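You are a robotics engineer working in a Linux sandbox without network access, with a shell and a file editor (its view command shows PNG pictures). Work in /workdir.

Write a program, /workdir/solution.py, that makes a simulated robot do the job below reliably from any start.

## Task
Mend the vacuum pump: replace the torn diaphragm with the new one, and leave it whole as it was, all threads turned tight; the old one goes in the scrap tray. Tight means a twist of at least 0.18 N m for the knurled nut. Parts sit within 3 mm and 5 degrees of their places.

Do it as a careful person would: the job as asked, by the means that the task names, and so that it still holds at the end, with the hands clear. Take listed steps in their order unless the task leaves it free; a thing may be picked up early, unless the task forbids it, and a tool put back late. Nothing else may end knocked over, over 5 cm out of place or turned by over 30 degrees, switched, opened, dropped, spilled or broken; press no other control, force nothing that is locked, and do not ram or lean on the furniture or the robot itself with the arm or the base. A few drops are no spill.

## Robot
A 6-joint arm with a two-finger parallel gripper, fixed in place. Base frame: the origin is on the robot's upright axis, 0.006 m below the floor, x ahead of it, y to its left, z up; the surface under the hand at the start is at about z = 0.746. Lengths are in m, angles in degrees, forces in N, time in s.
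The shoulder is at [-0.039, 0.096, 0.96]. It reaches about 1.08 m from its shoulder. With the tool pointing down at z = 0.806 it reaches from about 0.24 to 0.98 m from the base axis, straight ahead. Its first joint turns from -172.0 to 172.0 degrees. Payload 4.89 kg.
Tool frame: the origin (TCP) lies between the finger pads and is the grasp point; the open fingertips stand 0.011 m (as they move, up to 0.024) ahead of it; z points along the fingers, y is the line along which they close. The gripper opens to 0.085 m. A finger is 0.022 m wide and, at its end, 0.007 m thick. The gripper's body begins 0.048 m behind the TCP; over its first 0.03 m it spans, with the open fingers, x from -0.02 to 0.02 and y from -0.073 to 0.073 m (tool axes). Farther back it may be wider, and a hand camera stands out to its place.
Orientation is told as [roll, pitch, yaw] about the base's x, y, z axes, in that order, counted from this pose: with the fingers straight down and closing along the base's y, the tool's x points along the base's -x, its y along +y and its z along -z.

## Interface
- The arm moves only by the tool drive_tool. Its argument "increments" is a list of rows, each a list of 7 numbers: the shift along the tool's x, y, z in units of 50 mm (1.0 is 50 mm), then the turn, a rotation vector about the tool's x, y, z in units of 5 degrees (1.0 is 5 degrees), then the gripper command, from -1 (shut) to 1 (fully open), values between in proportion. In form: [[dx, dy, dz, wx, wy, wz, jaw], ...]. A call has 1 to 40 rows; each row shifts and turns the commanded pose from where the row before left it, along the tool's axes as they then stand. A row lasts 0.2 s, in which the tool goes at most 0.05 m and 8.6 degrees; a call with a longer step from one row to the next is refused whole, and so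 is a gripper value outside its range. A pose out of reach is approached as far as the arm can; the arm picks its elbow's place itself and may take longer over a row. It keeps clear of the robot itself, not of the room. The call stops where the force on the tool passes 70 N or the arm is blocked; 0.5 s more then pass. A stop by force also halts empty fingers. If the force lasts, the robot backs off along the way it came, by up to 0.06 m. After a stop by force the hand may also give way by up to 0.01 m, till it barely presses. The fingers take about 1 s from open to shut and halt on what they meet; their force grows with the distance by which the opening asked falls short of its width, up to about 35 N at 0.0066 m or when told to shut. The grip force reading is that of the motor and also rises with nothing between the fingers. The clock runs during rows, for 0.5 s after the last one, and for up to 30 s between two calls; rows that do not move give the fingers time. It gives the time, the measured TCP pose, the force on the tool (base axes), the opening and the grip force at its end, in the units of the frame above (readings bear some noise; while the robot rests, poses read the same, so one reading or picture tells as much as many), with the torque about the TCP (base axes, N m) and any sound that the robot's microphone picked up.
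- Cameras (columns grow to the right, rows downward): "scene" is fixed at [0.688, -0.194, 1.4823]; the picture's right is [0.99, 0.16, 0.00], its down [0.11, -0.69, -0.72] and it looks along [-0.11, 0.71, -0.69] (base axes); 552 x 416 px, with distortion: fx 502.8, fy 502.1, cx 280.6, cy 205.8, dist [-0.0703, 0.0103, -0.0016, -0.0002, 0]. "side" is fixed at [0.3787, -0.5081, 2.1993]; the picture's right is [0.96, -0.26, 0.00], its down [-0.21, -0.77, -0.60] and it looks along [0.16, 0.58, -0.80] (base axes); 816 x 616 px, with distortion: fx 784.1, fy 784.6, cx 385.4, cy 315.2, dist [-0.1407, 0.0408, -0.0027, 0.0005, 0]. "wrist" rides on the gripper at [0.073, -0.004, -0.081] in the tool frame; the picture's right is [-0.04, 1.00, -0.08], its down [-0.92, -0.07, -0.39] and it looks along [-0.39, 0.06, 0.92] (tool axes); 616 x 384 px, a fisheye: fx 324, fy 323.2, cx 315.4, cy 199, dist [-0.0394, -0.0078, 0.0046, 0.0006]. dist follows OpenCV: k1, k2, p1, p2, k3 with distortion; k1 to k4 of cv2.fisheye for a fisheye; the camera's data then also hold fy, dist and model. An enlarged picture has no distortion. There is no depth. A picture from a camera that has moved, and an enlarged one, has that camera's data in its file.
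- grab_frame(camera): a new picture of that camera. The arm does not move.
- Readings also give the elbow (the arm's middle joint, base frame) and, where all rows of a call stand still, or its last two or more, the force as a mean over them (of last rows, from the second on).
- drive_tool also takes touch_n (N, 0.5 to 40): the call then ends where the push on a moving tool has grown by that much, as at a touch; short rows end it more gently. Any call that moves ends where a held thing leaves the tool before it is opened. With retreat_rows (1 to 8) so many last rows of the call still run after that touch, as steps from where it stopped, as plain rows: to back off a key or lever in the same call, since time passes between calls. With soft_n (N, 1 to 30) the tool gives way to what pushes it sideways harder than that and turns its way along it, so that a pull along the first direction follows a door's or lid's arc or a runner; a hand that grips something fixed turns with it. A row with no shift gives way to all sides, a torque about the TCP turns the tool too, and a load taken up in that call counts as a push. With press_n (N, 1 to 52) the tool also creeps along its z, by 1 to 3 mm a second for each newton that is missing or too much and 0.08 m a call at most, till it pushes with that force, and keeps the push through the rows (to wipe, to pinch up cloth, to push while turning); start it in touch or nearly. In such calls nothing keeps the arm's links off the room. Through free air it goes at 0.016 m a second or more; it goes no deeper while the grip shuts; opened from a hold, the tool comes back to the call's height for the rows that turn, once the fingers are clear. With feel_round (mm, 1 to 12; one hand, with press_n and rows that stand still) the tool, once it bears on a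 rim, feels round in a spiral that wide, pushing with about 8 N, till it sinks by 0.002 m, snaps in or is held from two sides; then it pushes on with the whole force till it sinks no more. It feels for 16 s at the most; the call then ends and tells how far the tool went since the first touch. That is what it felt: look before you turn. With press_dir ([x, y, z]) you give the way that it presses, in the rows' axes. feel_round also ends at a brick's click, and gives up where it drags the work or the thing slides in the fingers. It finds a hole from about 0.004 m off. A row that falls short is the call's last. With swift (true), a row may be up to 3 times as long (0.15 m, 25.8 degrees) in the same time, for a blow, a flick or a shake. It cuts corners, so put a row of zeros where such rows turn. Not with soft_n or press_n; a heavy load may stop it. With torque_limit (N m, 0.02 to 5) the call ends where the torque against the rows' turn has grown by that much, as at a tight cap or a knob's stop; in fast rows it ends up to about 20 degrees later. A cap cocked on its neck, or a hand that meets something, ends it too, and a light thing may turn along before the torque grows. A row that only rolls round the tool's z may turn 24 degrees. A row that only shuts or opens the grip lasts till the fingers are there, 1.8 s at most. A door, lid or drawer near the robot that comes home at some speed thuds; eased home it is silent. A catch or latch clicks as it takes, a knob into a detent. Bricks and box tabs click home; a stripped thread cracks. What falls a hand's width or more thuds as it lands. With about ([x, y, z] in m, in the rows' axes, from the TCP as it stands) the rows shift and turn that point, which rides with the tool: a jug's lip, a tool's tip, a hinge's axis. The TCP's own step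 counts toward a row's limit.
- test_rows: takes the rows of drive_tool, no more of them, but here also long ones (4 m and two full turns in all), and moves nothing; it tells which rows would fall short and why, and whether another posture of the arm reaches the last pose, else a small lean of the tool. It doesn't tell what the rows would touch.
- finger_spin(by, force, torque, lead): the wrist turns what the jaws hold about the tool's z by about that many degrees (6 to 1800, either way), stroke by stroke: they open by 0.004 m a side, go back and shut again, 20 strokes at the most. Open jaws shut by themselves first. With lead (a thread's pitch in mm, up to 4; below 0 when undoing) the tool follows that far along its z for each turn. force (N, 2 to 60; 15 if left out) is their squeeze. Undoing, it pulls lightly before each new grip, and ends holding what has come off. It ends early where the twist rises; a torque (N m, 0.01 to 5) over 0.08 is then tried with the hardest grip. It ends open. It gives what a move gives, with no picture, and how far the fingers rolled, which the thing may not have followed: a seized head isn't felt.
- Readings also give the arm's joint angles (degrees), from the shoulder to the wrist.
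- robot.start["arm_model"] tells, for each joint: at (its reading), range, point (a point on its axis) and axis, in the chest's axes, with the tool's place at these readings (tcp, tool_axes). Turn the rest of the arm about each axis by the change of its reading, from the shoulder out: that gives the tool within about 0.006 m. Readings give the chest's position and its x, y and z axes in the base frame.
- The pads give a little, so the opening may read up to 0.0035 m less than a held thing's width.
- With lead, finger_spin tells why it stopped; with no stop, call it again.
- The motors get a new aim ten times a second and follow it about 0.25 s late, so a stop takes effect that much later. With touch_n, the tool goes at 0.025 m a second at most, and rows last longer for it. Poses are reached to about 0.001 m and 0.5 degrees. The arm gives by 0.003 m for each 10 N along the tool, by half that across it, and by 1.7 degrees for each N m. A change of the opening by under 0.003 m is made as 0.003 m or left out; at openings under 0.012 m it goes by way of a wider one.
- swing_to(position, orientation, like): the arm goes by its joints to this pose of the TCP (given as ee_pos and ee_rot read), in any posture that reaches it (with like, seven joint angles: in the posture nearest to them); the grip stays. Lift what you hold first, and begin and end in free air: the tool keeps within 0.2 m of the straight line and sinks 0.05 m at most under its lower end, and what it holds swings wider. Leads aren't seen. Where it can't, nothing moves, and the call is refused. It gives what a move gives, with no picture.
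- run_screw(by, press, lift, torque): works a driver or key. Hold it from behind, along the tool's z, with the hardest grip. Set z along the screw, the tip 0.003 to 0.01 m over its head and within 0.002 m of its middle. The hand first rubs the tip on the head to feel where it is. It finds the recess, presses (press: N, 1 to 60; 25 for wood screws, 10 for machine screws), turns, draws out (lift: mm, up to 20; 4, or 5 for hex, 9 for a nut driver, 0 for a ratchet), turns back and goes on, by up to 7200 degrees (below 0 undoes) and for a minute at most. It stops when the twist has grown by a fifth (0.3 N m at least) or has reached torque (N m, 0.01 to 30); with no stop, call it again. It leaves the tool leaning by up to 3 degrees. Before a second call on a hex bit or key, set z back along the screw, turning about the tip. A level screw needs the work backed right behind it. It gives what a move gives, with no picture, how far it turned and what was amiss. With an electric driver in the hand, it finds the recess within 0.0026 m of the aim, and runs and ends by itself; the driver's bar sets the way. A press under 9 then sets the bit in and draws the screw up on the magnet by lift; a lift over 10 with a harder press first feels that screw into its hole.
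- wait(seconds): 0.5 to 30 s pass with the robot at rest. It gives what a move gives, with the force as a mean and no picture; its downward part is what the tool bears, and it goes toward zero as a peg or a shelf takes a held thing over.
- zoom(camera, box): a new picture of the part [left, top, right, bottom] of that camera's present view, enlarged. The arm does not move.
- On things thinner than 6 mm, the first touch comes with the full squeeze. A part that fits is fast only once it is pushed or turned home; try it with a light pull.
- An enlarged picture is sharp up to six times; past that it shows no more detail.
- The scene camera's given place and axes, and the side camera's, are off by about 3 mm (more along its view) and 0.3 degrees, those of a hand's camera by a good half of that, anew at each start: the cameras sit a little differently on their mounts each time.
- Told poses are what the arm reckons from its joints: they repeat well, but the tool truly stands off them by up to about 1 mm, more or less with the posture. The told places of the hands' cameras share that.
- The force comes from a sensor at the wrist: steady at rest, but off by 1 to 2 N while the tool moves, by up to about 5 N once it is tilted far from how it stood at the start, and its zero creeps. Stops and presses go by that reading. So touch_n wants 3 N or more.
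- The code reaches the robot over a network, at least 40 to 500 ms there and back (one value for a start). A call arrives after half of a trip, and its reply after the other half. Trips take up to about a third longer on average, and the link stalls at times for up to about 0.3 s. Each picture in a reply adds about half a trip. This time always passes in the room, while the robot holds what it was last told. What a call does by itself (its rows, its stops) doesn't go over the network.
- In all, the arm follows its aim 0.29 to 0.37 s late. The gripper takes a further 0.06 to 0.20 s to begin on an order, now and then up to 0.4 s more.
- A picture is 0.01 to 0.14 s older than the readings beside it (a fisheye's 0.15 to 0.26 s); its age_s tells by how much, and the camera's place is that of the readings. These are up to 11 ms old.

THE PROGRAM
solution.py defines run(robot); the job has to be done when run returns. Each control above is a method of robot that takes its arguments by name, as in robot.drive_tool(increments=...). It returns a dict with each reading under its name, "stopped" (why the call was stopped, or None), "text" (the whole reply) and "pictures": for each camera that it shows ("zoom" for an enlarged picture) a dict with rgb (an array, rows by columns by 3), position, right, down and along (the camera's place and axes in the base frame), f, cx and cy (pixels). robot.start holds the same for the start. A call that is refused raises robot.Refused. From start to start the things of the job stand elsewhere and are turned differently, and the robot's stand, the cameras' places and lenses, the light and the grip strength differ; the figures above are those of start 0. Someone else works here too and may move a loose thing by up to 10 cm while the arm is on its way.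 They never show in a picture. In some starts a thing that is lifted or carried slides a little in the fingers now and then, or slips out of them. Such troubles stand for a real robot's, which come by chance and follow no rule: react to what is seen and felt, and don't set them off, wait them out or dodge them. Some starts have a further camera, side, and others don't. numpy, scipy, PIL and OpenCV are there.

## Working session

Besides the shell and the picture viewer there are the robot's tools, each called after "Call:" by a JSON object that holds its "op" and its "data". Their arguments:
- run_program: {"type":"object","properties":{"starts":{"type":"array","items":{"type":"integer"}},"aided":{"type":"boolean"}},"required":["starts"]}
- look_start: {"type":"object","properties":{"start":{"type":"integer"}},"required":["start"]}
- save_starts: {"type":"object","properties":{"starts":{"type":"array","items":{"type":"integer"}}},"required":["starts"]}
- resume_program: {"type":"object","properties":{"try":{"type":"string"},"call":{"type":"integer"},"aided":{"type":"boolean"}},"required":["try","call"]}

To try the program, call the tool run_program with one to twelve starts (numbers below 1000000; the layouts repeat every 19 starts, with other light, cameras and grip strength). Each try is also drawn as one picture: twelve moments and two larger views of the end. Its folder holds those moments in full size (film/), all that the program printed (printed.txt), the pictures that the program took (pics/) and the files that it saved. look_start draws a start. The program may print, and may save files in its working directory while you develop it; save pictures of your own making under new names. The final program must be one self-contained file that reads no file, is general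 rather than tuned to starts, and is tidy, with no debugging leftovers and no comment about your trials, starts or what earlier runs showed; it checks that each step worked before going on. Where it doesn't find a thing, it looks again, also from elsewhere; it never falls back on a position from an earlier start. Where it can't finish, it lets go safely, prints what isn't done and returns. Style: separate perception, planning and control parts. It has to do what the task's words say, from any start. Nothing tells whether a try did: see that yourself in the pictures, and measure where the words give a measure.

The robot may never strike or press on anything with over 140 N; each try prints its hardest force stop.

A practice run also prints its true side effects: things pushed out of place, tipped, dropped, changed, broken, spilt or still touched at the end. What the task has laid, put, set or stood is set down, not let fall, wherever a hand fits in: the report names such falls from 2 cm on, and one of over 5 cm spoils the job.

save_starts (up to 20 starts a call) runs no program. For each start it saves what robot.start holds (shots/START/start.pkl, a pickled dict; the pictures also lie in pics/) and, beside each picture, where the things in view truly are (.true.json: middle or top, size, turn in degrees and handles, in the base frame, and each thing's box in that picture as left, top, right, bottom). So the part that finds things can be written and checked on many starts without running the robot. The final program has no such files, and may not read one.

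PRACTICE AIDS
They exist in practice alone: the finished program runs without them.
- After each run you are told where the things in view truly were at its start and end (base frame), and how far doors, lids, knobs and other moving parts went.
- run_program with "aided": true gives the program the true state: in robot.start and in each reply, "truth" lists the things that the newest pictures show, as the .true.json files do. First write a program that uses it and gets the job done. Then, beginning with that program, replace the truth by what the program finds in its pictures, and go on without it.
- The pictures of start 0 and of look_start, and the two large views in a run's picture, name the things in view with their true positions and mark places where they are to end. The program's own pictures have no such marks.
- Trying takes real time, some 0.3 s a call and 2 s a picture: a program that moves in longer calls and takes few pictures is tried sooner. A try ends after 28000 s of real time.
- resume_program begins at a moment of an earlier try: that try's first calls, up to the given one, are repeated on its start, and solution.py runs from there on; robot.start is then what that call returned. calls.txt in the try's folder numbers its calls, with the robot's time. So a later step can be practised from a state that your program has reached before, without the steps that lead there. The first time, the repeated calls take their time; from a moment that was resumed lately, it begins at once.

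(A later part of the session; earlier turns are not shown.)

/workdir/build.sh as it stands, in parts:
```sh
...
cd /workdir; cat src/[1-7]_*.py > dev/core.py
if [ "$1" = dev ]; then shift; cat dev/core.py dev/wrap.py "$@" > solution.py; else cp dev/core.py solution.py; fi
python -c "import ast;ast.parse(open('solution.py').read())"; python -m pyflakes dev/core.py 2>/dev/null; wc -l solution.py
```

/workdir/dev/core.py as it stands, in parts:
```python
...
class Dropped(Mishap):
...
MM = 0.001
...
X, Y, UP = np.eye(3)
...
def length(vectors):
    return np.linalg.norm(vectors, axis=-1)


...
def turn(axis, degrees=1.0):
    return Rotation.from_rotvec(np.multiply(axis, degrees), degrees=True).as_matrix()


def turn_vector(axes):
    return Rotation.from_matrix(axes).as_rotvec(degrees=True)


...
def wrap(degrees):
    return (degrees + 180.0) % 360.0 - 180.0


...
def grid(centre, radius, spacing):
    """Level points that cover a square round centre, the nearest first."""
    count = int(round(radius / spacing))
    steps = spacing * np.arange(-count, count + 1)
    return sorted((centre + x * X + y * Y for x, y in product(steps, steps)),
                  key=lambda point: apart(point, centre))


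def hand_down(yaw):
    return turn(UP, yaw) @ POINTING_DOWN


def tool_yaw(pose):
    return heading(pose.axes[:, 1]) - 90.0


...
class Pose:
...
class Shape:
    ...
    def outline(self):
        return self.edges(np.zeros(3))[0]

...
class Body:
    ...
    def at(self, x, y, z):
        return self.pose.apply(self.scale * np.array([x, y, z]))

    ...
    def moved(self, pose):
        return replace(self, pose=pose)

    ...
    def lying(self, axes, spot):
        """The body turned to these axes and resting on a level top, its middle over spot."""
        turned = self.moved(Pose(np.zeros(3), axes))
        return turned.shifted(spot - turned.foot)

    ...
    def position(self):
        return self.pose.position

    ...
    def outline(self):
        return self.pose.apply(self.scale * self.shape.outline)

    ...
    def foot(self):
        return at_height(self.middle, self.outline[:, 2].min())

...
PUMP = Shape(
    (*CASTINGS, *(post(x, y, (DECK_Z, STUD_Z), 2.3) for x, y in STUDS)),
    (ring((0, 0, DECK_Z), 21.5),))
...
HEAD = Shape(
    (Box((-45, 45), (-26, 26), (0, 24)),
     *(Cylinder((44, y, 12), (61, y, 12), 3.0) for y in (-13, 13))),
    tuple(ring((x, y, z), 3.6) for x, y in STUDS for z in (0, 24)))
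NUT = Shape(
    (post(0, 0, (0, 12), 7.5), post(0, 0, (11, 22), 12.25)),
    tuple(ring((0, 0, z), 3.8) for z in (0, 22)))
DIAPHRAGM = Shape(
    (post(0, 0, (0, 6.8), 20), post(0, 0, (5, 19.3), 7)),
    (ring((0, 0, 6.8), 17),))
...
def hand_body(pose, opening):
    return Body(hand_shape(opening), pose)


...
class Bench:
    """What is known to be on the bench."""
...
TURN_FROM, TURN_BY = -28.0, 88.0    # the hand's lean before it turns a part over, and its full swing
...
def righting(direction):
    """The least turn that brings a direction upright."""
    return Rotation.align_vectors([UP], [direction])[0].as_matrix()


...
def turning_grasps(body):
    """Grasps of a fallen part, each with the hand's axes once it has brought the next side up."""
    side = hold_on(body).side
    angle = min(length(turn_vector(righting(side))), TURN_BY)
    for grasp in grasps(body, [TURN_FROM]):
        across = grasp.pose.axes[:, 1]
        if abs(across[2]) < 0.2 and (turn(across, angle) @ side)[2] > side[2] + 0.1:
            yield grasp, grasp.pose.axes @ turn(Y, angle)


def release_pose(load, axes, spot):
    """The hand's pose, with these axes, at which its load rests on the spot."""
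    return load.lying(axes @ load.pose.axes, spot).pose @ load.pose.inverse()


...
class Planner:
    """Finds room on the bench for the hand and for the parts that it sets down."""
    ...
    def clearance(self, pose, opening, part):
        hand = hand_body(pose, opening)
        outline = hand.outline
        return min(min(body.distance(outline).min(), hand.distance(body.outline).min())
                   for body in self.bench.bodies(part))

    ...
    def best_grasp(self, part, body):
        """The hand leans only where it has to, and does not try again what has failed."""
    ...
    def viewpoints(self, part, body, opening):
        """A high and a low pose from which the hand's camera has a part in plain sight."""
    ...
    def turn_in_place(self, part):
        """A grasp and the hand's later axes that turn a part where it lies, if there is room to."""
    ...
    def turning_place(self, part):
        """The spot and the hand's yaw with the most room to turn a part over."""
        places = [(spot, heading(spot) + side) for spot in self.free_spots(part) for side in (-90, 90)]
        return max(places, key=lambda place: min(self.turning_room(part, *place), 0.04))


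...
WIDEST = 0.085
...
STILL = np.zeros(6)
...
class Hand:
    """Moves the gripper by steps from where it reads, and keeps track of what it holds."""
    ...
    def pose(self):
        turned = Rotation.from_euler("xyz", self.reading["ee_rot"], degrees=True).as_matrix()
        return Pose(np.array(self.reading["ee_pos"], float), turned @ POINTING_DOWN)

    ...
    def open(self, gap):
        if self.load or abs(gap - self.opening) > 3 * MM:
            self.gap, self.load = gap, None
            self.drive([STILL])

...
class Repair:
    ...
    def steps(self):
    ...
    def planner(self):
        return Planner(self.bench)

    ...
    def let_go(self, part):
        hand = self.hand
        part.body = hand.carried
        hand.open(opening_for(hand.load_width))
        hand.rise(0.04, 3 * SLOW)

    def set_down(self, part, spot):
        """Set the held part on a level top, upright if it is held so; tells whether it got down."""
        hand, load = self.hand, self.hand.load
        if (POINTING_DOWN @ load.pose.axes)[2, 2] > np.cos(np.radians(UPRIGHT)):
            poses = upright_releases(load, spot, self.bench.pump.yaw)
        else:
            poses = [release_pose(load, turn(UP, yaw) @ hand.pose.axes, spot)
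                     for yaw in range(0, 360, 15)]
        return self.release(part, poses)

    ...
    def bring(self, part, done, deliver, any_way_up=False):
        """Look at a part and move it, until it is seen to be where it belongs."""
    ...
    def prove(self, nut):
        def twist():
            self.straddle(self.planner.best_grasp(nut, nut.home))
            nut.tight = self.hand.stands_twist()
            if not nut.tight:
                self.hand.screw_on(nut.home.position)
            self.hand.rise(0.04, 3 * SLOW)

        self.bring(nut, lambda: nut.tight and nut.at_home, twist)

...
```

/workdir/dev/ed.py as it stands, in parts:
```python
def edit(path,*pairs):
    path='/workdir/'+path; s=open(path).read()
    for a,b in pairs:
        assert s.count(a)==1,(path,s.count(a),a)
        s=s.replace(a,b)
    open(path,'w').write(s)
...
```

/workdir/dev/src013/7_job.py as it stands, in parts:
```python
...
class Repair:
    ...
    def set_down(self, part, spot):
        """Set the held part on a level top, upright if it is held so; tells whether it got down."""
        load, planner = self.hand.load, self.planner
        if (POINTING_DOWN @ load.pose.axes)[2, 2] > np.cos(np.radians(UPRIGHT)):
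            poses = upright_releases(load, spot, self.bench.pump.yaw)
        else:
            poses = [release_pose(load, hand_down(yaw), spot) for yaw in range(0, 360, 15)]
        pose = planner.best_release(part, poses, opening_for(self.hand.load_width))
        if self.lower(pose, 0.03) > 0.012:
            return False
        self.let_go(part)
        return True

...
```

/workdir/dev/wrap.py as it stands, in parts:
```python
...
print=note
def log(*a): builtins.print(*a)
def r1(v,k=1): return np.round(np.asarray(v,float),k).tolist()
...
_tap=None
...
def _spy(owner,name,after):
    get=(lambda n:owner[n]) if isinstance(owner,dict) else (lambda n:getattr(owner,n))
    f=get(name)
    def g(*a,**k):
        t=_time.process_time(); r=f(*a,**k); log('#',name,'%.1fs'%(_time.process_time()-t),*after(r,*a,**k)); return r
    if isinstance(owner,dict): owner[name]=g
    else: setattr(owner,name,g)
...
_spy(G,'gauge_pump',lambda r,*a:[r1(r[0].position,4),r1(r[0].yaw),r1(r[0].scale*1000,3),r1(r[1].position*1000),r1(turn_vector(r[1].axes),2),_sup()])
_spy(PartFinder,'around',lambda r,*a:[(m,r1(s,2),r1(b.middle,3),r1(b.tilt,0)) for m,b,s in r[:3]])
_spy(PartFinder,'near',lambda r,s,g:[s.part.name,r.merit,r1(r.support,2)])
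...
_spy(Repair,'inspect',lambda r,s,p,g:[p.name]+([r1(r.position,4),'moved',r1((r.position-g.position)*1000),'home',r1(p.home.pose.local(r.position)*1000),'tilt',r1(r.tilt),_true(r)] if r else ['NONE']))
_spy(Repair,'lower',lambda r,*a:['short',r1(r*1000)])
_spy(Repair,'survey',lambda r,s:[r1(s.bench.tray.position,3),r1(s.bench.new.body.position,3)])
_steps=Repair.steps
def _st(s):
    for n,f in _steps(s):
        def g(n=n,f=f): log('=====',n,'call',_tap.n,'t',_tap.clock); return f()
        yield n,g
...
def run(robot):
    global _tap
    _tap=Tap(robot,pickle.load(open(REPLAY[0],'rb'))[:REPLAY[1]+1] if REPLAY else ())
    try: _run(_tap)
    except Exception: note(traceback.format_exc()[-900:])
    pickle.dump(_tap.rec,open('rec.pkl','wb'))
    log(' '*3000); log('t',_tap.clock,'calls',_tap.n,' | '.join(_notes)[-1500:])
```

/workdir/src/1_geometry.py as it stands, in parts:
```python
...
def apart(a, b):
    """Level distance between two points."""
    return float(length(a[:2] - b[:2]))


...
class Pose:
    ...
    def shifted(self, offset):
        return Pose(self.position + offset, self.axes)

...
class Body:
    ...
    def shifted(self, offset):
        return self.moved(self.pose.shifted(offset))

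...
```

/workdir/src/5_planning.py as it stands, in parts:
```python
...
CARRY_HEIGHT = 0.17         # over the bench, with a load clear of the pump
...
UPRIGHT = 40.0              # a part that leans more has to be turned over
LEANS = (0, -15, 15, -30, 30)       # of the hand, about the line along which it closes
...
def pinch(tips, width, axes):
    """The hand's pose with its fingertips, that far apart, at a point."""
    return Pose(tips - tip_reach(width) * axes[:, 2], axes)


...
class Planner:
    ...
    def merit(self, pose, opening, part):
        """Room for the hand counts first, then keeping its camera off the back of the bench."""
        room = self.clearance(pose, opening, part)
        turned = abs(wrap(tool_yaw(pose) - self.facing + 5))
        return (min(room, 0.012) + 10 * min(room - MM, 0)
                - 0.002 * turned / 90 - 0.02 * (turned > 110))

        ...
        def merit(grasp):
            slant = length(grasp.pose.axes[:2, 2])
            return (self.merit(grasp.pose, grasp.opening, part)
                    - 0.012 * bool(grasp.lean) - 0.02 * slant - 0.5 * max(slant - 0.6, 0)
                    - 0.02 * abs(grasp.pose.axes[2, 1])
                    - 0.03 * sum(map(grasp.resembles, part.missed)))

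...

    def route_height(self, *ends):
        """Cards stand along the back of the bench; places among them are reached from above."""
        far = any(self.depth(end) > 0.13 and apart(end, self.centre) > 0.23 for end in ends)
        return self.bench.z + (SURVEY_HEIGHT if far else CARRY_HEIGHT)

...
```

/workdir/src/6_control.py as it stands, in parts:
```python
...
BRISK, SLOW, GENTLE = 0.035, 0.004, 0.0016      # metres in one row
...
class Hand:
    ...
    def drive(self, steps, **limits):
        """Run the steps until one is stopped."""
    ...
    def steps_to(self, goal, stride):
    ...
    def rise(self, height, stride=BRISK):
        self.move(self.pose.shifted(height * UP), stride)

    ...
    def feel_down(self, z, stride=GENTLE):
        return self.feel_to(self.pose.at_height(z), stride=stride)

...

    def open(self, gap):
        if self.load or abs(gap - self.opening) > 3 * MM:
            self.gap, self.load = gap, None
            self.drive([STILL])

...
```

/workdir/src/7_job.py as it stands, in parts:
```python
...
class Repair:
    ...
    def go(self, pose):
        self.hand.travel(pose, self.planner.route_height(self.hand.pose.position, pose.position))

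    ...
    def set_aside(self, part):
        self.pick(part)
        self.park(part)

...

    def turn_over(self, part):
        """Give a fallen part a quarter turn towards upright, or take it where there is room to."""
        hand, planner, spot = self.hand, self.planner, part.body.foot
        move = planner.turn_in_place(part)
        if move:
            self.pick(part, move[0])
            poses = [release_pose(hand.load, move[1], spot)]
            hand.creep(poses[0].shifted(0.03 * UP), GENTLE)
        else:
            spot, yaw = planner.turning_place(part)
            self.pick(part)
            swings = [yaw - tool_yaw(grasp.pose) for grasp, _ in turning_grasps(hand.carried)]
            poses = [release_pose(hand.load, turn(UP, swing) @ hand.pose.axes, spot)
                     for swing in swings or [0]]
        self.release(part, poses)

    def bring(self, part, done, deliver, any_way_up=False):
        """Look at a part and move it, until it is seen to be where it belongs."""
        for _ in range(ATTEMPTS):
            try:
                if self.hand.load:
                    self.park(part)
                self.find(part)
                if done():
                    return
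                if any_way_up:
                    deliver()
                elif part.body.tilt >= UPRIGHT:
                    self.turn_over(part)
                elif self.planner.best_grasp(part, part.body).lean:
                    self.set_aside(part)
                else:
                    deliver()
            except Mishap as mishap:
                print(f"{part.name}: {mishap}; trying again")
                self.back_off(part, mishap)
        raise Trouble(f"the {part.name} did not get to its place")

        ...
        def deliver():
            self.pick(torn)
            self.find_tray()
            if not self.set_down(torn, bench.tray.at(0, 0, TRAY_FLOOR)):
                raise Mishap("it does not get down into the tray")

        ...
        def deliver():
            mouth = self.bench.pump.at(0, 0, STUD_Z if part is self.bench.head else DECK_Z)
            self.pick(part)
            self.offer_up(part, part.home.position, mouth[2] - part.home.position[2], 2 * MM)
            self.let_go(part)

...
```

```bash
cd /workdir && python - <<'E'
import sys; sys.path.insert(0,'dev')
from ed import *
edit('src/5_planning.py',("angle = min(length(turn_vector(righting(side))), TURN_BY)","angle = min(np.degrees(np.arccos(np.clip(side[2], -1, 1))), TURN_BY)"))
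edit('src/7_job.py',
('''        hand, load = self.hand, self.hand.load
''','''        load = self.hand.load
'''),
('''            poses = [release_pose(load, turn(UP, yaw) @ hand.pose.axes, spot)
                     for yaw in range(0, 360, 15)]
''','''            poses = [release_pose(load, hand_down(yaw), spot) for yaw in range(0, 360, 15)]
'''),
("        part.body = hand.carried\n","        part.body, part.settled = hand.carried, True\n"),
("self.bring(nut, lambda: nut.tight and nut.at_home, twist)","self.bring(nut, lambda: nut.tight, twist, any_way_up=True)"))
edit('dev/wrap.py',("_spy(Repair,'lower'","""_pick=Repair.pick
def _pk(s,p,g=None):
    g2=g or s.planner.best_grasp(p,p.body); log('# pick',p.name,'turning' if g else '','lean',g2.lean,'yaw',r1(wrap(tool_yaw(g2.pose)-s.planner.facing),0),'room',r1(1000*s.planner.clearance(g2.pose,g2.opening,p)))
    return _pick(s,p,g2)
Repair.pick=_pk
_spy(Repair,'lower'"""),
("_spy(PartFinder,'around',lambda r,*a:[(m,r1(s,2),r1(b.middle,3),r1(b.tilt,0)) for m,b,s in r[:3]])",
"""_cases=[]
def _b(b): return b and ({id(NUT):'NUT',id(HEAD):'HEAD',id(DIAPHRAGM):'DIAPHRAGM',id(PUMP):'PUMP'}.get(id(b.shape)) or tuple(2*b.shape.outline.max(0)[:2]),b.position,b.pose.axes,b.scale)
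def _ar(r,f,centre,radius):
    B=f.bench; T=[t for t in _tap.truth if f.part.name.split()[-1] in t['name']]
    _cases.append(dict(calls=[i for i,c in enumerate(_tap.rec) if c[0]=='zoom'][-2:],corr=(_rep.eyes.correction.position,_rep.eyes.correction.axes),part=f.part.name,centre=centre,radius=radius,pump=_b(B.pump),tray=_b(B.tray),
        parts=[(_b(p.body),p.lost) for p in (*B.nuts,B.head,B.torn,B.new)],truth=T,found=[(m,_b(b),s) for m,b,s in r]))
    return [(m,r1(s,2),r1(b.middle,3),r1(b.tilt,0)) for m,b,s in r[:3]]+['TRUE',[(t['centre'],t['tilt']) for t in T]]
_spy(PartFinder,'around',_ar)"""),
("def _st(s):\n","def _st(s):\n    global _rep; _rep=s\n"),
("    pickle.dump(_tap.rec,open('rec.pkl','wb'))\n","    pickle.dump(_tap.rec,open('rec.pkl','wb')); pickle.dump(_cases,open('cases.pkl','wb'))\n"),
("' | '.join(_notes)[-1500:]","' | '.join(n.replace('; trying again','').replace(': it slipped out of the fingers',' fell')[:150 if 'Traceback' not in n and 'File' not in n else 900] for n in _notes)[-900:]"))
E
cat > dev/x_drop.py <<'E'

# ---- dev: let parts go on purpose, to practise the recovery
import random
_D=dict(left=None,step=None,n=0,rng=None); PER_STEP=1
_grip=Hand.grip
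def _g(s,body,width):
    _grip(s,body,width); _D['left']=None
    if _D['rng'] is None: _D['rng']=random.Random(str(_tap.start['pictures']['scene']['position']))
    if _D['n']<PER_STEP: _D['left']=_D['rng'].uniform(0.02,0.34)
Hand.grip=_g
_drive=Hand.drive
def _d(s,steps,**k):
    if s.load and _D['left'] is not None:
        for i,st in enumerate(steps):
            _D['left']-=0.05*length(np.array(st[:3]))
            if _D['left']<0:
                _D['left']=None; _D['n']+=1
                jaw=float(2*(s.load_width+0.014)/WIDEST-1)
                rows=[[*map(float,x),-1.0] for x in steps[:i]]+[[*map(float,x),jaw] for x in [*steps[i:i+2],STILL,STILL]]
                s.reading=s.robot.drive_tool(increments=rows[-40:]); body,s.load=s.carried,None
                _drive(s,[STILL]); raise Dropped(body)
    _drive(s,steps,**k)
Hand.drive=_d
_st2=Repair.steps
def _st3(s):
    for n,f in _st2(s):
        def g(f=f): _D['n']=0; return f()
        yield n,g
Repair.steps=_st3
E
./build.sh dev dev/x_drop.py; cat > dev/u1.py <<'E'
import sys,time; sys.path.insert(0,'dev')
from core import *
pump=Body(PUMP,Pose(np.array([.6,0,.74]),turn(UP,-90)),MM); B=Bench(pump); P=Planner(B)
B.bare_spots=np.array(grid(np.array([.42,0,.74]),.15,.01)); B.bare_reach=np.full(len(B.bare_spots),.1)
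def show(part,axes,loc):
    b=part.home.lying(axes,pump.at(*loc)); old=part.body; part.body=b; t=time.time(); g=P.best_grasp(part,b)
    vs=list(P.viewpoints(part,b,.05)); m=b.tilt>40 and P.turn_in_place(part)
    print(part.name,round(b.tilt),loc,'lean',g.lean,'yaw',round(wrap(tool_yaw(g.pose))),'room %.1f'%(1000*P.clearance(g.pose,g.opening,part)),'low %.1f'%(1000*(hand_body(g.pose,g.width).outline[:,2].min()-b.foot[2])),'views',[(round(wrap(tool_yaw(v))),round(v.position[2]-.74,3)) for v in vs],'turn',m and (round(wrap(tool_yaw(m[0].pose))),round(b.moved(Pose(b.position,m[1]@m[0].pose.axes.T@b.pose.axes)).tilt)),len(list(turning_grasps(b))),'%.1fs'%(time.time()-t)); part.body=old
n=B.nuts[0]
show(n,np.eye(3),(-34,0,81)); show(n,np.eye(3),(0,-150,0)); show(n,turn(Y,180),(0,-150,0)); show(n,turn(Y,180),(57,-41,3)); show(n,np.eye(3),(0,-39,3)); show(n,np.eye(3),(0,39,3)); show(n,np.eye(3),(-70,-26,3)); show(n,np.eye(3),(60,0,3))
for yaw in (0,45,90): show(n,turn(UP,yaw)@turn(Y,90),(0,-42,3))
show(n,turn(UP,90)@turn(Y,66),(0,-150,0))
B.nuts[0].lost=B.nuts[1].lost=True
h=B.head; show(h,pump.pose.axes,(0,0,57)); show(h,pump.pose.axes,(0,-72,0)); show(h,pump.pose.axes,(0,-56,3));show(h,pump.pose.axes@turn(X,180),(0,-150,0)); show(h,pump.pose.axes@turn(X,30),(0,-52,0)); show(h,pump.pose.axes@turn(X,90),(0,-150,0));show(h,pump.pose.axes@turn(Y,-90),(0,-150,0)); show(h,turn(Y,-35),(0,-68,0))
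h.lost=True; d=B.torn
show(d,np.eye(3),(0,0,50)); show(d,turn(UP,90)@turn(Y,138),(0,-150,0)); show(d,turn(Y,20),(10,0,50)); show(d,np.eye(3),(0,-47,3)); print(P.turning_place(d))
E
python dev/u1.py
```

```text
1776 solution.py
motor-side nut 0 (-34, 0, 81) lean 0 yaw 0 room 11.1 low 9.5 views [(0, np.float64(0.263)), (0, np.float64(0.173))] turn False 0 1.2s
motor-side nut 0 (0, -150, 0) lean 0 yaw 0 room 84.5 low 9.5 views [(0, np.float64(0.182)), (0, np.float64(0.092))] turn False 0 1.2s
motor-side nut 180 (0, -150, 0) lean 0 yaw 0 room 81.9 low 1.0 views [(0, np.float64(0.182)), (0, np.float64(0.092))] turn (-105, 92) 24 1.2s
motor-side nut 180 (57, -41, 3) lean -15 yaw 15 room 4.1 low 0.1 views [(15, np.float64(0.185)), (15, np.float64(0.115))] turn None 24 1.1s
motor-side nut 0 (0, -39, 3) lean -15 yaw 0 room 1.1 low 6.7 views [(0, np.float64(0.185)), (0, np.float64(0.115))] turn False 0 1.1s
motor-side nut 0 (0, 39, 3) lean 15 yaw 0 room 1.1 low 6.7 views [(-90, np.float64(0.185)), (-90, np.float64(0.135))] turn False 0 1.1s
motor-side nut 0 (-70, -26, 3) lean -30 yaw -15 room -5.1 low 4.4 views [(-15, np.float64(0.185)), (-15, np.float64(0.125))] turn False 0 1.1s
motor-side nut 0 (60, 0, 3) lean 15 yaw -90 room 3.1 low 6.7 views [(-180, np.float64(0.185)), (-180, np.float64(0.135))] turn False 0 1.1s
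motor-side nut 90 (0, -42, 3) lean -30 yaw 0 room -0.9 low 2.6 views [(0, np.float64(0.187)), (0, np.float64(0.117))] turn None 1 0.5s
motor-side nut 90 (0, -42, 3) lean -15 yaw 45 room -10.7 low 2.0 views [(45, np.float64(0.187)), (45, np.float64(0.127))] turn None 1 0.5s
motor-side nut 90 (0, -42, 3) lean 0 yaw -90 room -10.0 low 3.2 views [(-90, np.float64(0.187)), (-90, np.float64(0.137))] turn None 1 0.5s
motor-side nut 66 (0, -150, 0) lean 0 yaw -90 room 64.9 low 9.1 views [(-90, np.float64(0.187)), (-90, np.float64(0.097))] turn (-90, 0) 1 0.5s
pump head 0 (0, 0, 57) lean 0 yaw -90 room 17.4 low 9.5 views [(-90, np.float64(0.241)), (-90, np.float64(0.151))] turn False 0 0.1s
pump head 0 (0, -72, 0) lean 0 yaw -90 room -6.9 low 9.5 views [(-90, np.float64(0.184)), (-90, np.float64(0.094))] turn False 0 0.1s
pump head 0 (0, -56, 3) lean 0 yaw -90 room -20.9 low 9.5 views [(-90, np.float64(0.187)), (-90, np.float64(0.097))] turn False 0 0.1s
pump head 180 (0, -150, 0) lean 0 yaw -90 room 52.1 low 7.5 views [(-90, np.float64(0.184)), (-90, np.float64(0.094))] turn (90, 92) 1 0.1s
pump head 30 (0, -52, 0) lean 0 yaw -90 room -9.3 low 4.9 views [(-90, np.float64(0.207)), (-90, np.float64(0.117))] turn False 0 0.1s
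pump head 90 (0, -150, 0) lean 0 yaw -90 room 68.2 low 21.5 views [(-90, np.float64(0.212)), (-90, np.float64(0.122))] turn (90, 90) 1 0.1s
pump head 90 (0, -150, 0) lean 0 yaw -90 room 68.4 low 60.5 views [(-90, np.float64(0.266)), (-90, np.float64(0.176))] turn (-90, 2) 1 0.1s
pump head 35 (0, -68, 0) lean 0 yaw 0 room 33.9 low 27.0 views [(0, np.float64(0.233)), (0, np.float64(0.143))] turn False 1 0.1s
torn diaphragm 0 (0, 0, 50) lean 0 yaw -30 room 3.2 low 9.5 views [(-30, np.float64(0.229)), (-30, np.float64(0.139))] turn False 0 0.5s
torn diaphragm 138 (0, -150, 0) lean 0 yaw -90 room 59.0 low 11.9 views [(-90, np.float64(0.192)), (-90, np.float64(0.102))] turn (-101, 52) 3 0.3s
torn diaphragm 20 (10, 0, 50) lean 0 yaw -74 room 7.7 low 16.4 views [(-74, np.float64(0.237)), (-74, np.float64(0.147))] turn False 0 0.5s
torn diaphragm 0 (0, -47, 3) lean 0 yaw 0 room 1.0 low 9.5 views [(0, np.float64(0.182)), (0, np.float64(0.092))] turn False 0 0.5s
(array([ 0.42, -0.01,  0.74]), np.float64(-91.36392753160293))
```

```bash
cd /workdir && python - <<'E'
import sys; sys.path.insert(0,'dev')
from ed import *
edit('src/5_planning.py',
('''    def route_height(self''','''    def way_out(self, part, grasp):
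        """Where shut fingers can press on a hemmed-in part, and the shift that frees the grasp."""
        yaws = range(0, 360, 15)
        presses = [pinch(part.body.top, 0.0, hand_down(yaw) @ turn(Y, lean))
                   for yaw, lean in product(yaws, LEANS[:3])]
        press = max(presses, key=lambda pose: self.merit(pose, 0.0, part) - 0.2 * pose.axes[2, 2])
        shift = max((0.04 * turn(UP, yaw) @ X for yaw in yaws),
                    key=lambda shift: self.clearance(grasp.pose.shifted(shift), grasp.opening, part))
        return press, shift

    def route_height(self'''))
edit('src/6_control.py',
('''    def open(self, gap):''','''    def drag(self, shift):
        """Slide along what is under the fingertips."""
        self.drive([STILL] * 3 + self.steps_to(self.pose.shifted(shift), GENTLE), press_n=8)

    def open(self, gap):'''))
edit('src/7_job.py',
('''    def turn_over(self''','''    def draw_out(self, part, grasp):
        """Slide a part out from where the fingers have no room beside it."""
        press, shift = self.planner.way_out(part, grasp)
        self.hand.open(0.0)
        self.go(press.shifted(0.02 * UP))
        if self.hand.feel_down(press.position[2] - 0.02):
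            self.hand.drag(shift)
            part.body = part.body.shifted(shift)
        self.hand.rise(0.04, 3 * SLOW)

    def turn_over(self'''),
('''                if any_way_up:
                    deliver()
                elif part.body.tilt >= UPRIGHT:
                    self.turn_over(part)
                elif self.planner.best_grasp(part, part.body).lean:
                    self.set_aside(part)
                else:
                    deliver()
''','''                if self.made_ready(part, any_way_up):
                    deliver()
'''),
('''    def bring(self''','''    def made_ready(self, part, any_way_up):
        """Whether a part can be taken as it lies; if not, it is moved one step towards that."""
        planner = self.planner
        grasp = planner.best_grasp(part, part.body)
        if part.over_home:
            return True
        if planner.clearance(grasp.pose, grasp.opening, part) < -MM:
            self.draw_out(part, grasp)
        elif any_way_up or (part.body.tilt < UPRIGHT and not grasp.lean):
            return True
        elif part.body.tilt < UPRIGHT:
            self.set_aside(part)
        else:
            self.turn_over(part)
        return False

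    def bring(self'''))
edit('dev/wrap.py',("_spy(Repair,'survey'","_spy(Repair,'draw_out',lambda r,s,p,g:[p.name])\n_spy(Repair,'survey'"))
edit('dev/x_drop.py',("    if _D['n']<PER_STEP: _D['left']=_D['rng'].uniform(0.02,0.34)\n",
"""    if _D['n']<PER_STEP:
        rng=_D['rng']; _D['left']=rng.uniform(0.02,0.34); B=_rep.bench; up=B.z+CARRY_HEIGHT-s.pose.position[2]; far=apart(s.pose.position,B.pump.position)
        if rng.random()<0.4: _D['left']=up+(rng.uniform(0.03,0.07) if far<0.05 else max(0.01,far-rng.uniform(0.06,0.14)))
"""))
E
./build.sh dev dev/x_drop.py; cat >> dev/u1.py <<'E'
h.lost=False; h.body=h.home.lying(pump.pose.axes,pump.at(0,-56,3)); p,s=P.way_out(h,P.best_grasp(h,h.body)); print(p.position,tool_yaw(p),p.axes[2],s,P.clearance(p,0,h))
E
python dev/u1.py | tail -1
```

```text
1813 solution.py
[ 5.44000000e-01 -1.24344979e-17  7.91000000e-01] 0.0 [ 0.  0. -1.] [-4.0000000e-02  4.8985872e-18  0.0000000e+00] 0.01166190378969062
```

Call:
{"op": "run_program", "data": {"starts": [0,2,4,6,13,15,18,9,11,14,20,24], "aided": true}}

```text
start 0: the program ran to its end; ended at 1302 s after 212 calls; force stops 0; side effects: pump torn was dropped, not set down; picture: runs/014_start0/film.png
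truly, at the start (base frame, m): new diaphragm middle [0.702, 0.244, 0.756], turned 89.0 degrees; pump head middle [0.648, 0.423, 0.812], turned -56.0 degrees; knurled nut middle [0.625, 0.457, 0.835], turned -172.0 degrees; knurled nut middle [0.669, 0.406, 0.834], turned -56.0 degrees; scrap tray top [0.761, 0.364, 0.75], turned 67.0 degrees
truly, at the end (base frame, m): new diaphragm middle [0.702, 0.244, 0.756], turned 89.0 degrees; pump head middle [0.565, 0.268, 0.758], turned -31.0 degrees; knurled nut middle [0.533, 0.229, 0.757], turned -160.0 degrees; knurled nut middle [0.586, 0.394, 0.756], turned -102.0 degrees; torn diaphragm middle [0.712, 0.423, 0.763], turned 147.0 degrees; scrap tray top [0.761, 0.363, 0.75], turned 67.0 degrees; scrap tray middle [0.761, 0.363, 0.758], turned 67.0 degrees; pump leaflet middle [0.81, 0.663, 0.882], turned -60.0 degrees; white banana plug middle [0.88, 0.259, 0.752], turned 100.0 degrees; brown banana plug middle [0.905, 0.163, 0.752], turned 106.0 degrees; yellow banana plug middle [0.794, 0.129, 0.752], turned 123.0 degrees
                                                                                                                                                                                                                                                                                                                                                                                                                                                                                                                                                                                                                                                                                                                                                                                                                                                                                                                                                                                                                                                                                                                                                                                                                                                                                                                                                  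                                                                                                                                                                                                                                                                                                                                                                                                                                                                                                                                                                                                                                                                                                                                                                                                                                                                                                                                                                                     
t 1301.5 calls 212 motor-side nut fell | hose-side nut fell | pump head fell | torn diaphragm fell | Stopped: the torn diaphragm is nowhere to be seen. Not done: putting the torn diaphragm in the scrap tray; seating the new diaphragm; putting the pump

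start 2: the program ran to its end; ended at 2309 s after 611 calls; force stops 0; side effects: none; picture: runs/014_start2/film.png
truly, at the start (base frame, m): new diaphragm middle [0.408, -0.15, 0.756], turned -149.0 degrees; pump head middle [0.547, -0.228, 0.815], turned -89.0 degrees; knurled nut middle [0.546, -0.186, 0.838], turned -89.0 degrees; knurled nut middle [0.555, -0.254, 0.838], turned -89.0 degrees; scrap tray top [0.533, -0.415, 0.75], turned -81.0 degrees; scrap tray middle [0.533, -0.415, 0.759], turned -81.0 degrees; pump leaflet middle [0.835, -0.219, 0.877], turned -92.0 degrees; brown banana plug middle [0.619, -0.486, 0.752], turned 103.0 degrees; red banana plug middle [0.448, -0.485, 0.752], turned 40.0 degrees; yellow banana plug middle [0.502, -0.531, 0.752], turned 91.0 degrees; blue banana plug middle [0.552, -0.579, 0.752], turned 115.0 degrees
truly, at the end (base frame, m): new diaphragm middle [0.546, -0.22, 0.805], turned -105.0 degrees; pump head middle [0.547, -0.229, 0.815], turned -89.0 degrees; knurled nut middle [0.546, -0.186, 0.838], turned 59.0 degrees; knurled nut middle [0.555, -0.254, 0.838], turned 1.0 degrees; torn diaphragm middle [0.533, -0.417, 0.76], turned -11.0 degrees; scrap tray top [0.533, -0.415, 0.75], turned -81.0 degrees; scrap tray middle [0.533, -0.415, 0.759], turned -81.0 degrees; brown banana plug middle [0.619, -0.486, 0.752], turned 103.0 degrees; yellow banana plug middle [0.502, -0.531, 0.752], turned 91.0 degrees; red banana plug middle [0.448, -0.485, 0.752], turned 40.0 degrees; blue banana plug middle [0.552, -0.579, 0.752], turned 115.0 degrees; white banana plug middle [0.611, -0.61, 0.752], turned 42.0 degrees; pump leaflet middle [0.835, -0.219, 0.877], turned -92.0 degrees
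                                                                                                                                                                                                                                                                                                                                                                                                                                                                                                                                                                                                                                                                                                                                                                                                                                                                                                                                                                                                                                                                                                                                                                                                                                                                                                                                                                                                                                                                                                                                                                                                                                                                                                                                                                                                                                                                                                                                                                                                                                                                                                                                                                                                                                                               
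t 2309.4 calls 611 motor-side nut fell | hose-side nut fell | pump head fell | torn diaphragm fell | new diaphragm fell | pump head fell | hose-side nut: the fingers met something on their way down | hose-side nut: the fingers met something on their way down | hose-side nut fell | motor-side nut fell | The pump is mended.

start 4: the program ran to its end; ended at 1421 s after 348 calls; force stops 0; side effects: none; picture: runs/014_start4/film.png
truly, at the start (base frame, m): new diaphragm middle [0.663, -0.202, 0.758], turned 30.0 degrees; pump head middle [0.561, -0.395, 0.819], turned -95.0 degrees; knurled nut middle [0.565, -0.35, 0.843], turned -95.0 degrees; knurled nut middle [0.567, -0.423, 0.845], turned 15.0 degrees; scrap tray top [0.435, -0.481, 0.751], turned -153.0 degrees; scrap tray middle [0.435, -0.481, 0.759], turned -153.0 degrees; red banana plug middle [0.4, -0.735, 0.753], turned 38.0 degrees
truly, at the end (base frame, m): new diaphragm middle [0.561, -0.386, 0.81], turned 45.0 degrees; pump head middle [0.477, -0.401, 0.777], turned -80.0 degrees; knurled nut middle [0.498, -0.408, 0.759], turned -3.0 degrees; knurled nut middle [0.395, -0.502, 0.763], turned 90.0 degrees; torn diaphragm middle [0.43, -0.488, 0.762], turned -96.0 degrees; scrap tray top [0.424, -0.488, 0.751], turned -149.0 degrees; pump leaflet middle [0.872, -0.426, 0.89], turned -97.0 degrees
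                                                                                                                                                                                                                                                                                                                                                                                                                                                                                                                                                                                                                                                                                                                                                                                                                                                                                                                                                                                                                                                                                                                                                                                                                                                                                                                                                                                                                                                                                                                                                                                                                                                                                                                                                                                                                                                                                                                                                                                                                                                                                                                                                                                                                                                                                                 
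t 1421.2 calls 348 motor-side nut fell | hose-side nut fell | pump head fell | torn diaphragm fell | new diaphragm fell | pump head fell | Stopped: the pump head is nowhere to be seen. Not done: putting the pump head back; screwing the first nut on; screwing the second nut on; testing tha

start 6: the program ran to its end; ended at 1901 s after 698 calls; force stops 0; side effects: none; picture: runs/014_start6/film.png
truly, at the start (base frame, m): new diaphragm middle [0.261, 0.363, 0.751], turned 49.0 degrees; pump head middle [0.135, 0.529, 0.808], turned -4.0 degrees; knurled nut middle [0.094, 0.532, 0.83], turned -4.0 degrees; knurled nut middle [0.16, 0.535, 0.831], turned -114.0 degrees; scrap tray top [0.327, 0.52, 0.745], turned 165.0 degrees; red banana plug middle [0.457, 0.36, 0.747], turned 156.0 degrees; yellow banana plug middle [0.436, 0.462, 0.747], turned 176.0 degrees; blue banana plug middle [0.499, 0.451, 0.747], turned -142.0 degrees; brown banana plug middle [0.442, 0.534, 0.747], turned 176.0 degrees; scrap tray middle [0.327, 0.52, 0.753], turned 165.0 degrees; white banana plug middle [0.429, 0.597, 0.747], turned -151.0 degrees
truly, at the end (base frame, m): new diaphragm middle [0.127, 0.529, 0.799], turned 28.0 degrees; pump head middle [0.135, 0.528, 0.808], turned -4.0 degrees; knurled nut middle [0.118, 0.332, 0.753], turned 70.0 degrees; knurled nut middle [0.253, 0.216, 0.752], turned 7.0 degrees; torn diaphragm middle [0.328, 0.519, 0.755], turned -18.0 degrees; scrap tray top [0.328, 0.52, 0.745], turned 165.0 degrees; scrap tray middle [0.328, 0.52, 0.753], turned 165.0 degrees; yellow banana plug middle [0.436, 0.462, 0.747], turned 176.0 degrees; brown banana plug middle [0.442, 0.534, 0.747], turned 176.0 degrees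; blue banana plug middle [0.499, 0.451, 0.747], turned -142.0 degrees; white banana plug middle [0.429, 0.597, 0.747], turned -151.0 degrees
                                                                                                                                                                                                                                                                                                                                                                                                                                                                                                                                                                                                                                                                                                                                                                                                                                                                                                                                                                                                                                                                                                                                                                                                                                                                                                                                                                                                                                                                                                                                                                                                                                                                                                                                                                                                                                                                                                                                          
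t 1900.9 calls 698 motor-side nut fell | hose-side nut fell | pump head fell | torn diaphragm fell | new diaphragm fell | pump head fell | hose-side nut fell | hose-side nut: the arm does not reach there | hose-side nut: the arm does not reach there | hose-side nut: the arm does not reach there | hose-side nut: the arm does not reach there | hose-side nut: the arm does not reach there | hose-side nut: the arm does not reach there | hose-side nut: the arm does not reach there | Stopped: the hose-side nut did not get to its place. Not done: screwing the first nut on; screwing the second nut on; testing that the first nut is ti

start 13: the program ran to its end; ended at 4860 s after 1109 calls; force stops 0; side effects: pump nut1 on the floor; picture: runs/014_start13/film.png
truly, at the start (base frame, m): new diaphragm middle [0.847, -0.11, 0.756], turned -126.0 degrees; pump head middle [0.667, -0.148, 0.809], turned -97.0 degrees; knurled nut middle [0.671, -0.109, 0.832], turned -90.0 degrees; knurled nut middle [0.671, -0.172, 0.832], turned -66.0 degrees; scrap tray top [0.725, -0.318, 0.751], turned -135.0 degrees; yellow banana plug middle [0.592, -0.409, 0.752], turned 83.0 degrees; red banana plug middle [0.54, -0.426, 0.752], turned 105.0 degrees; scrap tray middle [0.725, -0.318, 0.76], turned -135.0 degrees; blue banana plug middle [0.622, -0.468, 0.752], turned 83.0 degrees; brown banana plug middle [0.66, -0.456, 0.752], turned 83.0 degrees; white banana plug middle [0.719, -0.489, 0.752], turned 114.0 degrees
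truly, at the end (base frame, m): new diaphragm middle [0.667, -0.14, 0.801], turned -179.0 degrees; pump head middle [0.667, -0.147, 0.809], turned -97.0 degrees; knurled nut middle [0.404, -0.017, 0.756], turned 53.0 degrees; knurled nut middle [0.691, 0.251, 0.017], turned -24.0 degrees; torn diaphragm middle [0.724, -0.319, 0.76], turned -91.0 degrees; scrap tray top [0.725, -0.318, 0.751], turned -135.0 degrees; pump leaflet middle [1.016, -0.212, 0.871], turned -97.0 degrees; scrap tray middle [0.725, -0.318, 0.76], turned -135.0 degrees
                                                                                                                                                                                                                                                                                                                                                                                                                                                                                                                                                                                                                                                                                                                                                                                                                                                                                                                                                                                                                                                                                                                                                                                                                                                                                                                                                                                                                                                                                                                                                                                                                                          
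t 4859.4 calls 1109 the arm was stopped (stopped in row 21: the force on the tool changed by as much as was asked; the commanded pose now lies on the row's | hose-side nut: the arm was stopped (stopped in row 28: the force on the tool changed by as much as was asked; the commanded pose now lies on the row's | hose-side nut: the arm was stopped (stopped in row 21: the force on the tool changed by as much as was asked; the commanded pose now lies on the row's | hose-side nut: the arm was stopped (stopped in row 20: the force on the tool changed by as much as was asked; the commanded pose now lies on the row's | hose-side nut: the arm was stopped (stopped in row 20: the force on the tool changed by as much as was asked; the commanded pose now lies on the row's | Stopped: the hose-side nut did not get to its place. Not done: screwing the first nut on; screwing the second nut on; testing that the first nut is ti

start 15: the program ran to its end; ended at 756 s after 128 calls; force stops 0; side effects: none; picture: runs/014_start15/film.png
truly, at the start (base frame, m): new diaphragm middle [0.413, 0.019, 0.741], turned 135.0 degrees; pump head middle [0.601, -0.061, 0.803], turned -90.0 degrees; knurled nut middle [0.601, -0.017, 0.827], turned -90.0 degrees; knurled nut middle [0.61, -0.089, 0.829], turned 92.0 degrees; scrap tray top [0.711, -0.163, 0.734], turned -87.0 degrees; yellow banana plug middle [0.572, -0.325, 0.736], turned 117.0 degrees; red banana plug middle [0.503, -0.439, 0.736], turned 34.0 degrees; brown banana plug middle [0.627, -0.321, 0.736], turned 86.0 degrees; blue banana plug middle [0.596, -0.421, 0.736], turned 96.0 degrees; white banana plug middle [0.692, -0.349, 0.736], turned 97.0 degrees; scrap tray middle [0.711, -0.163, 0.743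], turned -87.0 degrees
truly, at the end (base frame, m): new diaphragm middle [0.413, 0.019, 0.741], turned 135.0 degrees; pump head middle [0.601, -0.061, 0.803], turned -90.0 degrees; knurled nut middle [0.538, -0.039, 0.742], turned 119.0 degrees; knurled nut middle [0.601, -0.075, 0.827], turned -176.0 degrees; scrap tray top [0.711, -0.163, 0.734], turned -87.0 degrees; wiring chart middle [0.925, -0.561, 0.874], turned -90.0 degrees; white banana plug middle [0.692, -0.349, 0.736], turned 97.0 degrees; brown banana plug middle [0.627, -0.321, 0.736], turned 86.0 degrees; blue banana plug middle [0.596, -0.421, 0.736], turned 96.0 degrees; yellow banana plug middle [0.572, -0.325, 0.736], turned 117.0 degrees; scrap tray middle [0.711, -0.163, 0.743], turned -87.0 degrees
                                                                                                                                                                                                                                                                                                                                                                                                                                                                                                                                                                                                                                                                                                                                                                                                                                                                                                                                                                                                                                                                                                                                                                                                                                                                                                                                                                                                                                                                                                                                                                                                                                                                          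                                                                                                                                                                                                                                                                                                                                                                                                                                                                                                                                                                                                                                                                                                     
t 756.1 calls 128 motor-side nut fell | hose-side nut fell | Stopped: the hose-side nut is nowhere to be seen. Not done: taking the second nut off; taking the pump head off; putting the torn diaphragm in the scr

start 18: the program ran to its end; ended at 2366 s after 653 calls; force stops 0; side effects: none; picture: runs/014_start18/film.png
truly, at the start (base frame, m): new diaphragm middle [0.376, -0.338, 0.755], turned 113.0 degrees; pump head middle [0.623, -0.196, 0.814], turned -99.0 degrees; knurled nut middle [0.629, -0.154, 0.837], turned 28.0 degrees; knurled nut middle [0.626, -0.223, 0.838], turned 78.0 degrees; scrap tray top [0.64, -0.369, 0.75], turned -104.0 degrees
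truly, at the end (base frame, m): new diaphragm middle [0.624, -0.188, 0.805], turned 111.0 degrees; pump head middle [0.622, -0.196, 0.814], turned -99.0 degrees; knurled nut middle [0.629, -0.154, 0.837], turned -86.0 degrees; knurled nut middle [0.626, -0.223, 0.837], turned -130.0 degrees; torn diaphragm middle [0.639, -0.37, 0.76], turned 162.0 degrees; scrap tray top [0.64, -0.369, 0.75], turned -104.0 degrees; scrap tray middle [0.64, -0.369, 0.759], turned -104.0 degrees; brown banana plug middle [0.62, -0.487, 0.751], turned 70.0 degrees; white banana plug middle [0.665, -0.519, 0.751], turned 57.0 degrees; blue banana plug middle [0.564, -0.511, 0.751], turned 81.0 degrees; yellow banana plug middle [0.531, -0.49, 0.751], turned 81.0 degrees; pump leaflet middle [0.927, -0.173, 0.87], turned -109.0 degrees; red banana plug middle [0.433, -0.502, 0.751], turned 87.0 degrees
                                                                                                                                                                                                                                                                                                                                                                                                                                                                                                                                                                                                                                                                                                                                                                                                                                                                                                                                                                                                                                                                                                                                                                                                                                                                                                                                                                                                                                                                                                                                                               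                                                                                                                                                                                                                                                                                                                                                                                                                                                                                                                                                             
t 2365.5 calls 653 motor-side nut fell | hose-side nut fell | pump head fell | torn diaphragm fell | new diaphragm fell | pump head fell | hose-side nut fell | motor-side nut fell | motor-side nut: the arm was stopped (stopped in row 26: the force on the tool changed by as much as was asked; the commanded pose now lies on the row' | motor-side nut: the fingers did not close on it | motor-side nut: the fingers did not close on it | The pump is mended.

start 9: the program ran to its end; ended at 1179 s after 181 calls; force stops 0; side effects: pump nut0 on the floor; picture: runs/014_start9/film.png
truly, at the start (base frame, m): new diaphragm middle [0.71, -0.163, 0.744], turned -54.0 degrees; pump head middle [0.713, 0.255, 0.806], turned -52.0 degrees; knurled nut middle [0.686, 0.291, 0.831], turned -52.0 degrees; knurled nut middle [0.737, 0.238, 0.831], turned -52.0 degrees; scrap tray top [0.777, 0.336, 0.736], turned 123.0 degrees; scrap tray middle [0.777, 0.336, 0.745], turned 123.0 degrees; yellow banana plug middle [0.838, 0.011, 0.738], turned 108.0 degrees; red banana plug middle [0.821, -0.062, 0.738], turned 144.0 degrees
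truly, at the end (base frame, m): new diaphragm middle [0.71, -0.163, 0.744], turned -54.0 degrees; pump head middle [0.713, 0.255, 0.806], turned -52.0 degrees; knurled nut middle [0.662, 0.332, 0.004], turned 146.0 degrees; knurled nut middle [0.579, 0.186, 0.745], turned -2.0 degrees; scrap tray top [0.777, 0.336, 0.736], turned 123.0 degrees; pump leaflet middle [0.982, 0.397, 0.86], turned -55.0 degrees; scrap tray middle [0.777, 0.336, 0.745], turned 123.0 degrees
                                                                                                                                                                                                                                                                                                                                                                                                                                                                                                                                                                                                                                                                                                                                                                                                                                                                                                                                                                                                                                                                                                                                                                                                                                                                                                                                                                                                                                                                                                                                                                                                                                                                                                                                                                                                                                                                                                                                                                                                    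                                                                                                                                                                                                                                                                                                                                                                          
t 1179.1 calls 181 motor-side nut fell | hose-side nut fell | Stopped: the hose-side nut is nowhere to be seen. Not done: taking the second nut off; taking the pump head off; putting the torn diaphragm in the scr

start 11: the program ran to its end; ended at 877 s after 137 calls; force stops 0; side effects: none; picture: runs/014_start11/film.png
truly, at the start (base frame, m): new diaphragm middle [0.633, -0.575, 0.742], turned -23.0 degrees; pump head middle [0.595, -0.149, 0.8], turned -82.0 degrees; knurled nut middle [0.589, -0.107, 0.824], turned -59.0 degrees; knurled nut middle [0.606, -0.173, 0.823], turned -82.0 degrees; scrap tray top [0.656, -0.326, 0.737], turned 101.0 degrees; red banana plug middle [0.509, -0.44, 0.738], turned 94.0 degrees; yellow banana plug middle [0.586, -0.443, 0.738], turned 112.0 degrees; scrap tray middle [0.656, -0.326, 0.746], turned 101.0 degrees; blue banana plug middle [0.63, -0.468, 0.738], turned 98.0 degrees; brown banana plug middle [0.663, -0.447, 0.738], turned 98.0 degrees; white banana plug middle [0.73, -0.5, 0.738], turned 112.0 degrees
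truly, at the end (base frame, m): new diaphragm middle [0.633, -0.575, 0.742], turned -23.0 degrees; pump head middle [0.595, -0.149, 0.8], turned -82.0 degrees; knurled nut middle [0.401, -0.138, 0.743], turned -120.0 degrees; knurled nut middle [0.455, -0.18, 0.743], turned 143.0 degrees; scrap tray top [0.656, -0.326, 0.737], turned 101.0 degrees; pump leaflet middle [0.838, -0.101, 0.858], turned -86.0 degrees
                                                                                                                                                                                                                                                                                                                                                                                                                                                                                                                                                                                                                                                                                                                                                                                                                                                                                                                                                                                                                                                                                                                                                                                                                                                                                                                                                                                                                                                                                                                                                                                                                                                                                                                                                                                                                                                                                                                                                                                                                                                             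                                                                                                                                                                                                                                                                                                                  
t 877.3 calls 137 motor-side nut fell | hose-side nut fell | Stopped: the hose-side nut is nowhere to be seen. Not done: taking the second nut off; taking the pump head off; putting the torn diaphragm in the scr

start 14: the program ran to its end; ended at 2472 s after 813 calls; force stops 0; side effects: none; picture: runs/014_start14/film.png
truly, at the start (base frame, m): new diaphragm middle [0.731, 0.242, 0.744], turned 135.0 degrees; pump head middle [0.41, 0.596, 0.801], turned -11.0 degrees; knurled nut middle [0.369, 0.603, 0.824], turned -11.0 degrees; knurled nut middle [0.436, 0.599, 0.824], turned -147.0 degrees; scrap tray top [0.549, 0.593, 0.738], turned -118.0 degrees
truly, at the end (base frame, m): new diaphragm middle [0.402, 0.597, 0.792], turned 116.0 degrees; pump head middle [0.41, 0.596, 0.801], turned -11.0 degrees; knurled nut middle [0.412, 0.277, 0.745], turned 123.0 degrees; knurled nut middle [0.434, 0.464, 0.745], turned -121.0 degrees; torn diaphragm middle [0.546, 0.631, 0.753], turned 95.0 degrees; scrap tray top [0.558, 0.623, 0.738], turned -100.0 degrees; scrap tray middle [0.558, 0.623, 0.746], turned -100.0 degrees; red banana plug middle [0.678, 0.444, 0.74], turned 115.0 degrees; blue banana plug middle [0.673, 0.548, 0.74], turned 130.0 degrees
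                                                                                                                                                                                                                                                                                                                                                                                                                                                                                                                                                                                                                                                                                                                                                                                                                                                                                                                                                                                                                                                                                                                                                                                                                                                                                                                                                                                                                                                                                                                                                                                                                                           
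t 2472.1 calls 813 oes not reach there | hose-side nut: the arm does not reach there | hose-side nut: the arm does not reach there | hose-side nut: the fingers did not close on it | hose-side nut: the arm does not reach there | hose-side nut: the arm does not reach there | hose-side nut: the arm does not reach there | hose-side nut: the fingers met something on their way down | hose-side nut: the arm does not reach there | hose-side nut: the fingers met something on their way down | hose-side nut: the arm does not reach there | hose-side nut: the fingers met something on their way down | hose-side nut: the arm does not reach there | hose-side nut: the arm does not reach there | hose-side nut: the fingers met something on their way down | hose-side nut fell | Stopped: the hose-side nut did not get to its place. Not done: screwing the first nut on; screwing the second nut on; testing that the first nut is ti

start 20: the program ran to its end; ended at 1254 s after 280 calls; force stops 0; side effects: none; picture: runs/014_start20/film.png
truly, at the start (base frame, m): new diaphragm middle [0.582, -0.171, 0.748], turned 44.0 degrees; pump head middle [0.616, -0.069, 0.803], turned -89.0 degrees; knurled nut middle [0.615, -0.03, 0.825], turned 19.0 degrees; knurled nut middle [0.623, -0.093, 0.824], turned 25.0 degrees; scrap tray top [0.707, -0.203, 0.743], turned 152.0 degrees
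truly, at the end (base frame, m): 
                                                                                                                                                                                                                                                                                                                                                                                                                                                                                                                                                                                                                                                                                                                                                                                                                                                                                                                                                                                                                                                                                                                                                                                                                                                                                                                                                                                                                                                                                                                                                                                                                                                                                                                                                                                                                                                                                                                                                                                                                                                                                                                                                                                                                                                    
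t 1254.2 calls 280 motor-side nut fell | hose-side nut fell | pump head fell | torn diaphragm fell | torn diaphragm: the fingers met something on their way down | new diaphragm fell | Stopped: the new diaphragm is nowhere to be seen. Not done: seating the new diaphragm; putting the pump head back; screwing the first nut on; screwing

start 24: the program ran to its end; ended at 2443 s after 601 calls; force stops 0; side effects: rig yellow lead a was pushed out of place; picture: runs/014_start24/film.png
truly, at the start (base frame, m): new diaphragm middle [0.736, -0.205, 0.756], turned -31.0 degrees; pump head middle [0.575, -0.229, 0.819], turned -94.0 degrees; knurled nut middle [0.578, -0.184, 0.844], turned 134.0 degrees; knurled nut middle [0.582, -0.257, 0.844], turned 125.0 degrees; scrap tray top [0.646, -0.343, 0.752], turned 169.0 degrees; pump leaflet middle [0.893, -0.176, 0.876], turned -91.0 degrees; scrap tray middle [0.646, -0.343, 0.761], turned 169.0 degrees
truly, at the end (base frame, m): new diaphragm middle [0.575, -0.22, 0.809], turned -70.0 degrees; pump head middle [0.574, -0.228, 0.819], turned -93.0 degrees; knurled nut middle [0.578, -0.184, 0.843], turned -56.0 degrees; knurled nut middle [0.582, -0.257, 0.843], turned -169.0 degrees; torn diaphragm middle [0.647, -0.344, 0.763], turned -47.0 degrees; scrap tray top [0.646, -0.343, 0.752], turned 169.0 degrees; scrap tray middle [0.646, -0.343, 0.761], turned 169.0 degrees; pump leaflet middle [0.893, -0.176, 0.876], turned -91.0 degrees; brown banana plug middle [0.595, -0.512, 0.751], turned 60.0 degrees; white banana plug middle [0.634, -0.574, 0.751], turned 61.0 degrees; blue banana plug middle [0.552, -0.558, 0.751], turned 101.0 degrees; yellow banana plug middle [0.497, -0.551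, 0.751], turned 124.0 degrees
                                                                                                                                                                                                                                                                                                                                                                                                                                                                                                                                                                                                                                                                                                                                                                                                                                                                                                                                                                                                                                                                                                                                                                                                                                                                                                                                                                                                                                                                                                                                                                                                                                                                                                                                                                                                                                                                                                                                                                                                                                                                                                                                                                                                                                                                                                                                                                                         
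t 2443.2 calls 601 motor-side nut fell | hose-side nut fell | pump head fell | torn diaphragm fell | new diaphragm fell | pump head fell | hose-side nut fell | motor-side nut fell | The pump is mended.
```

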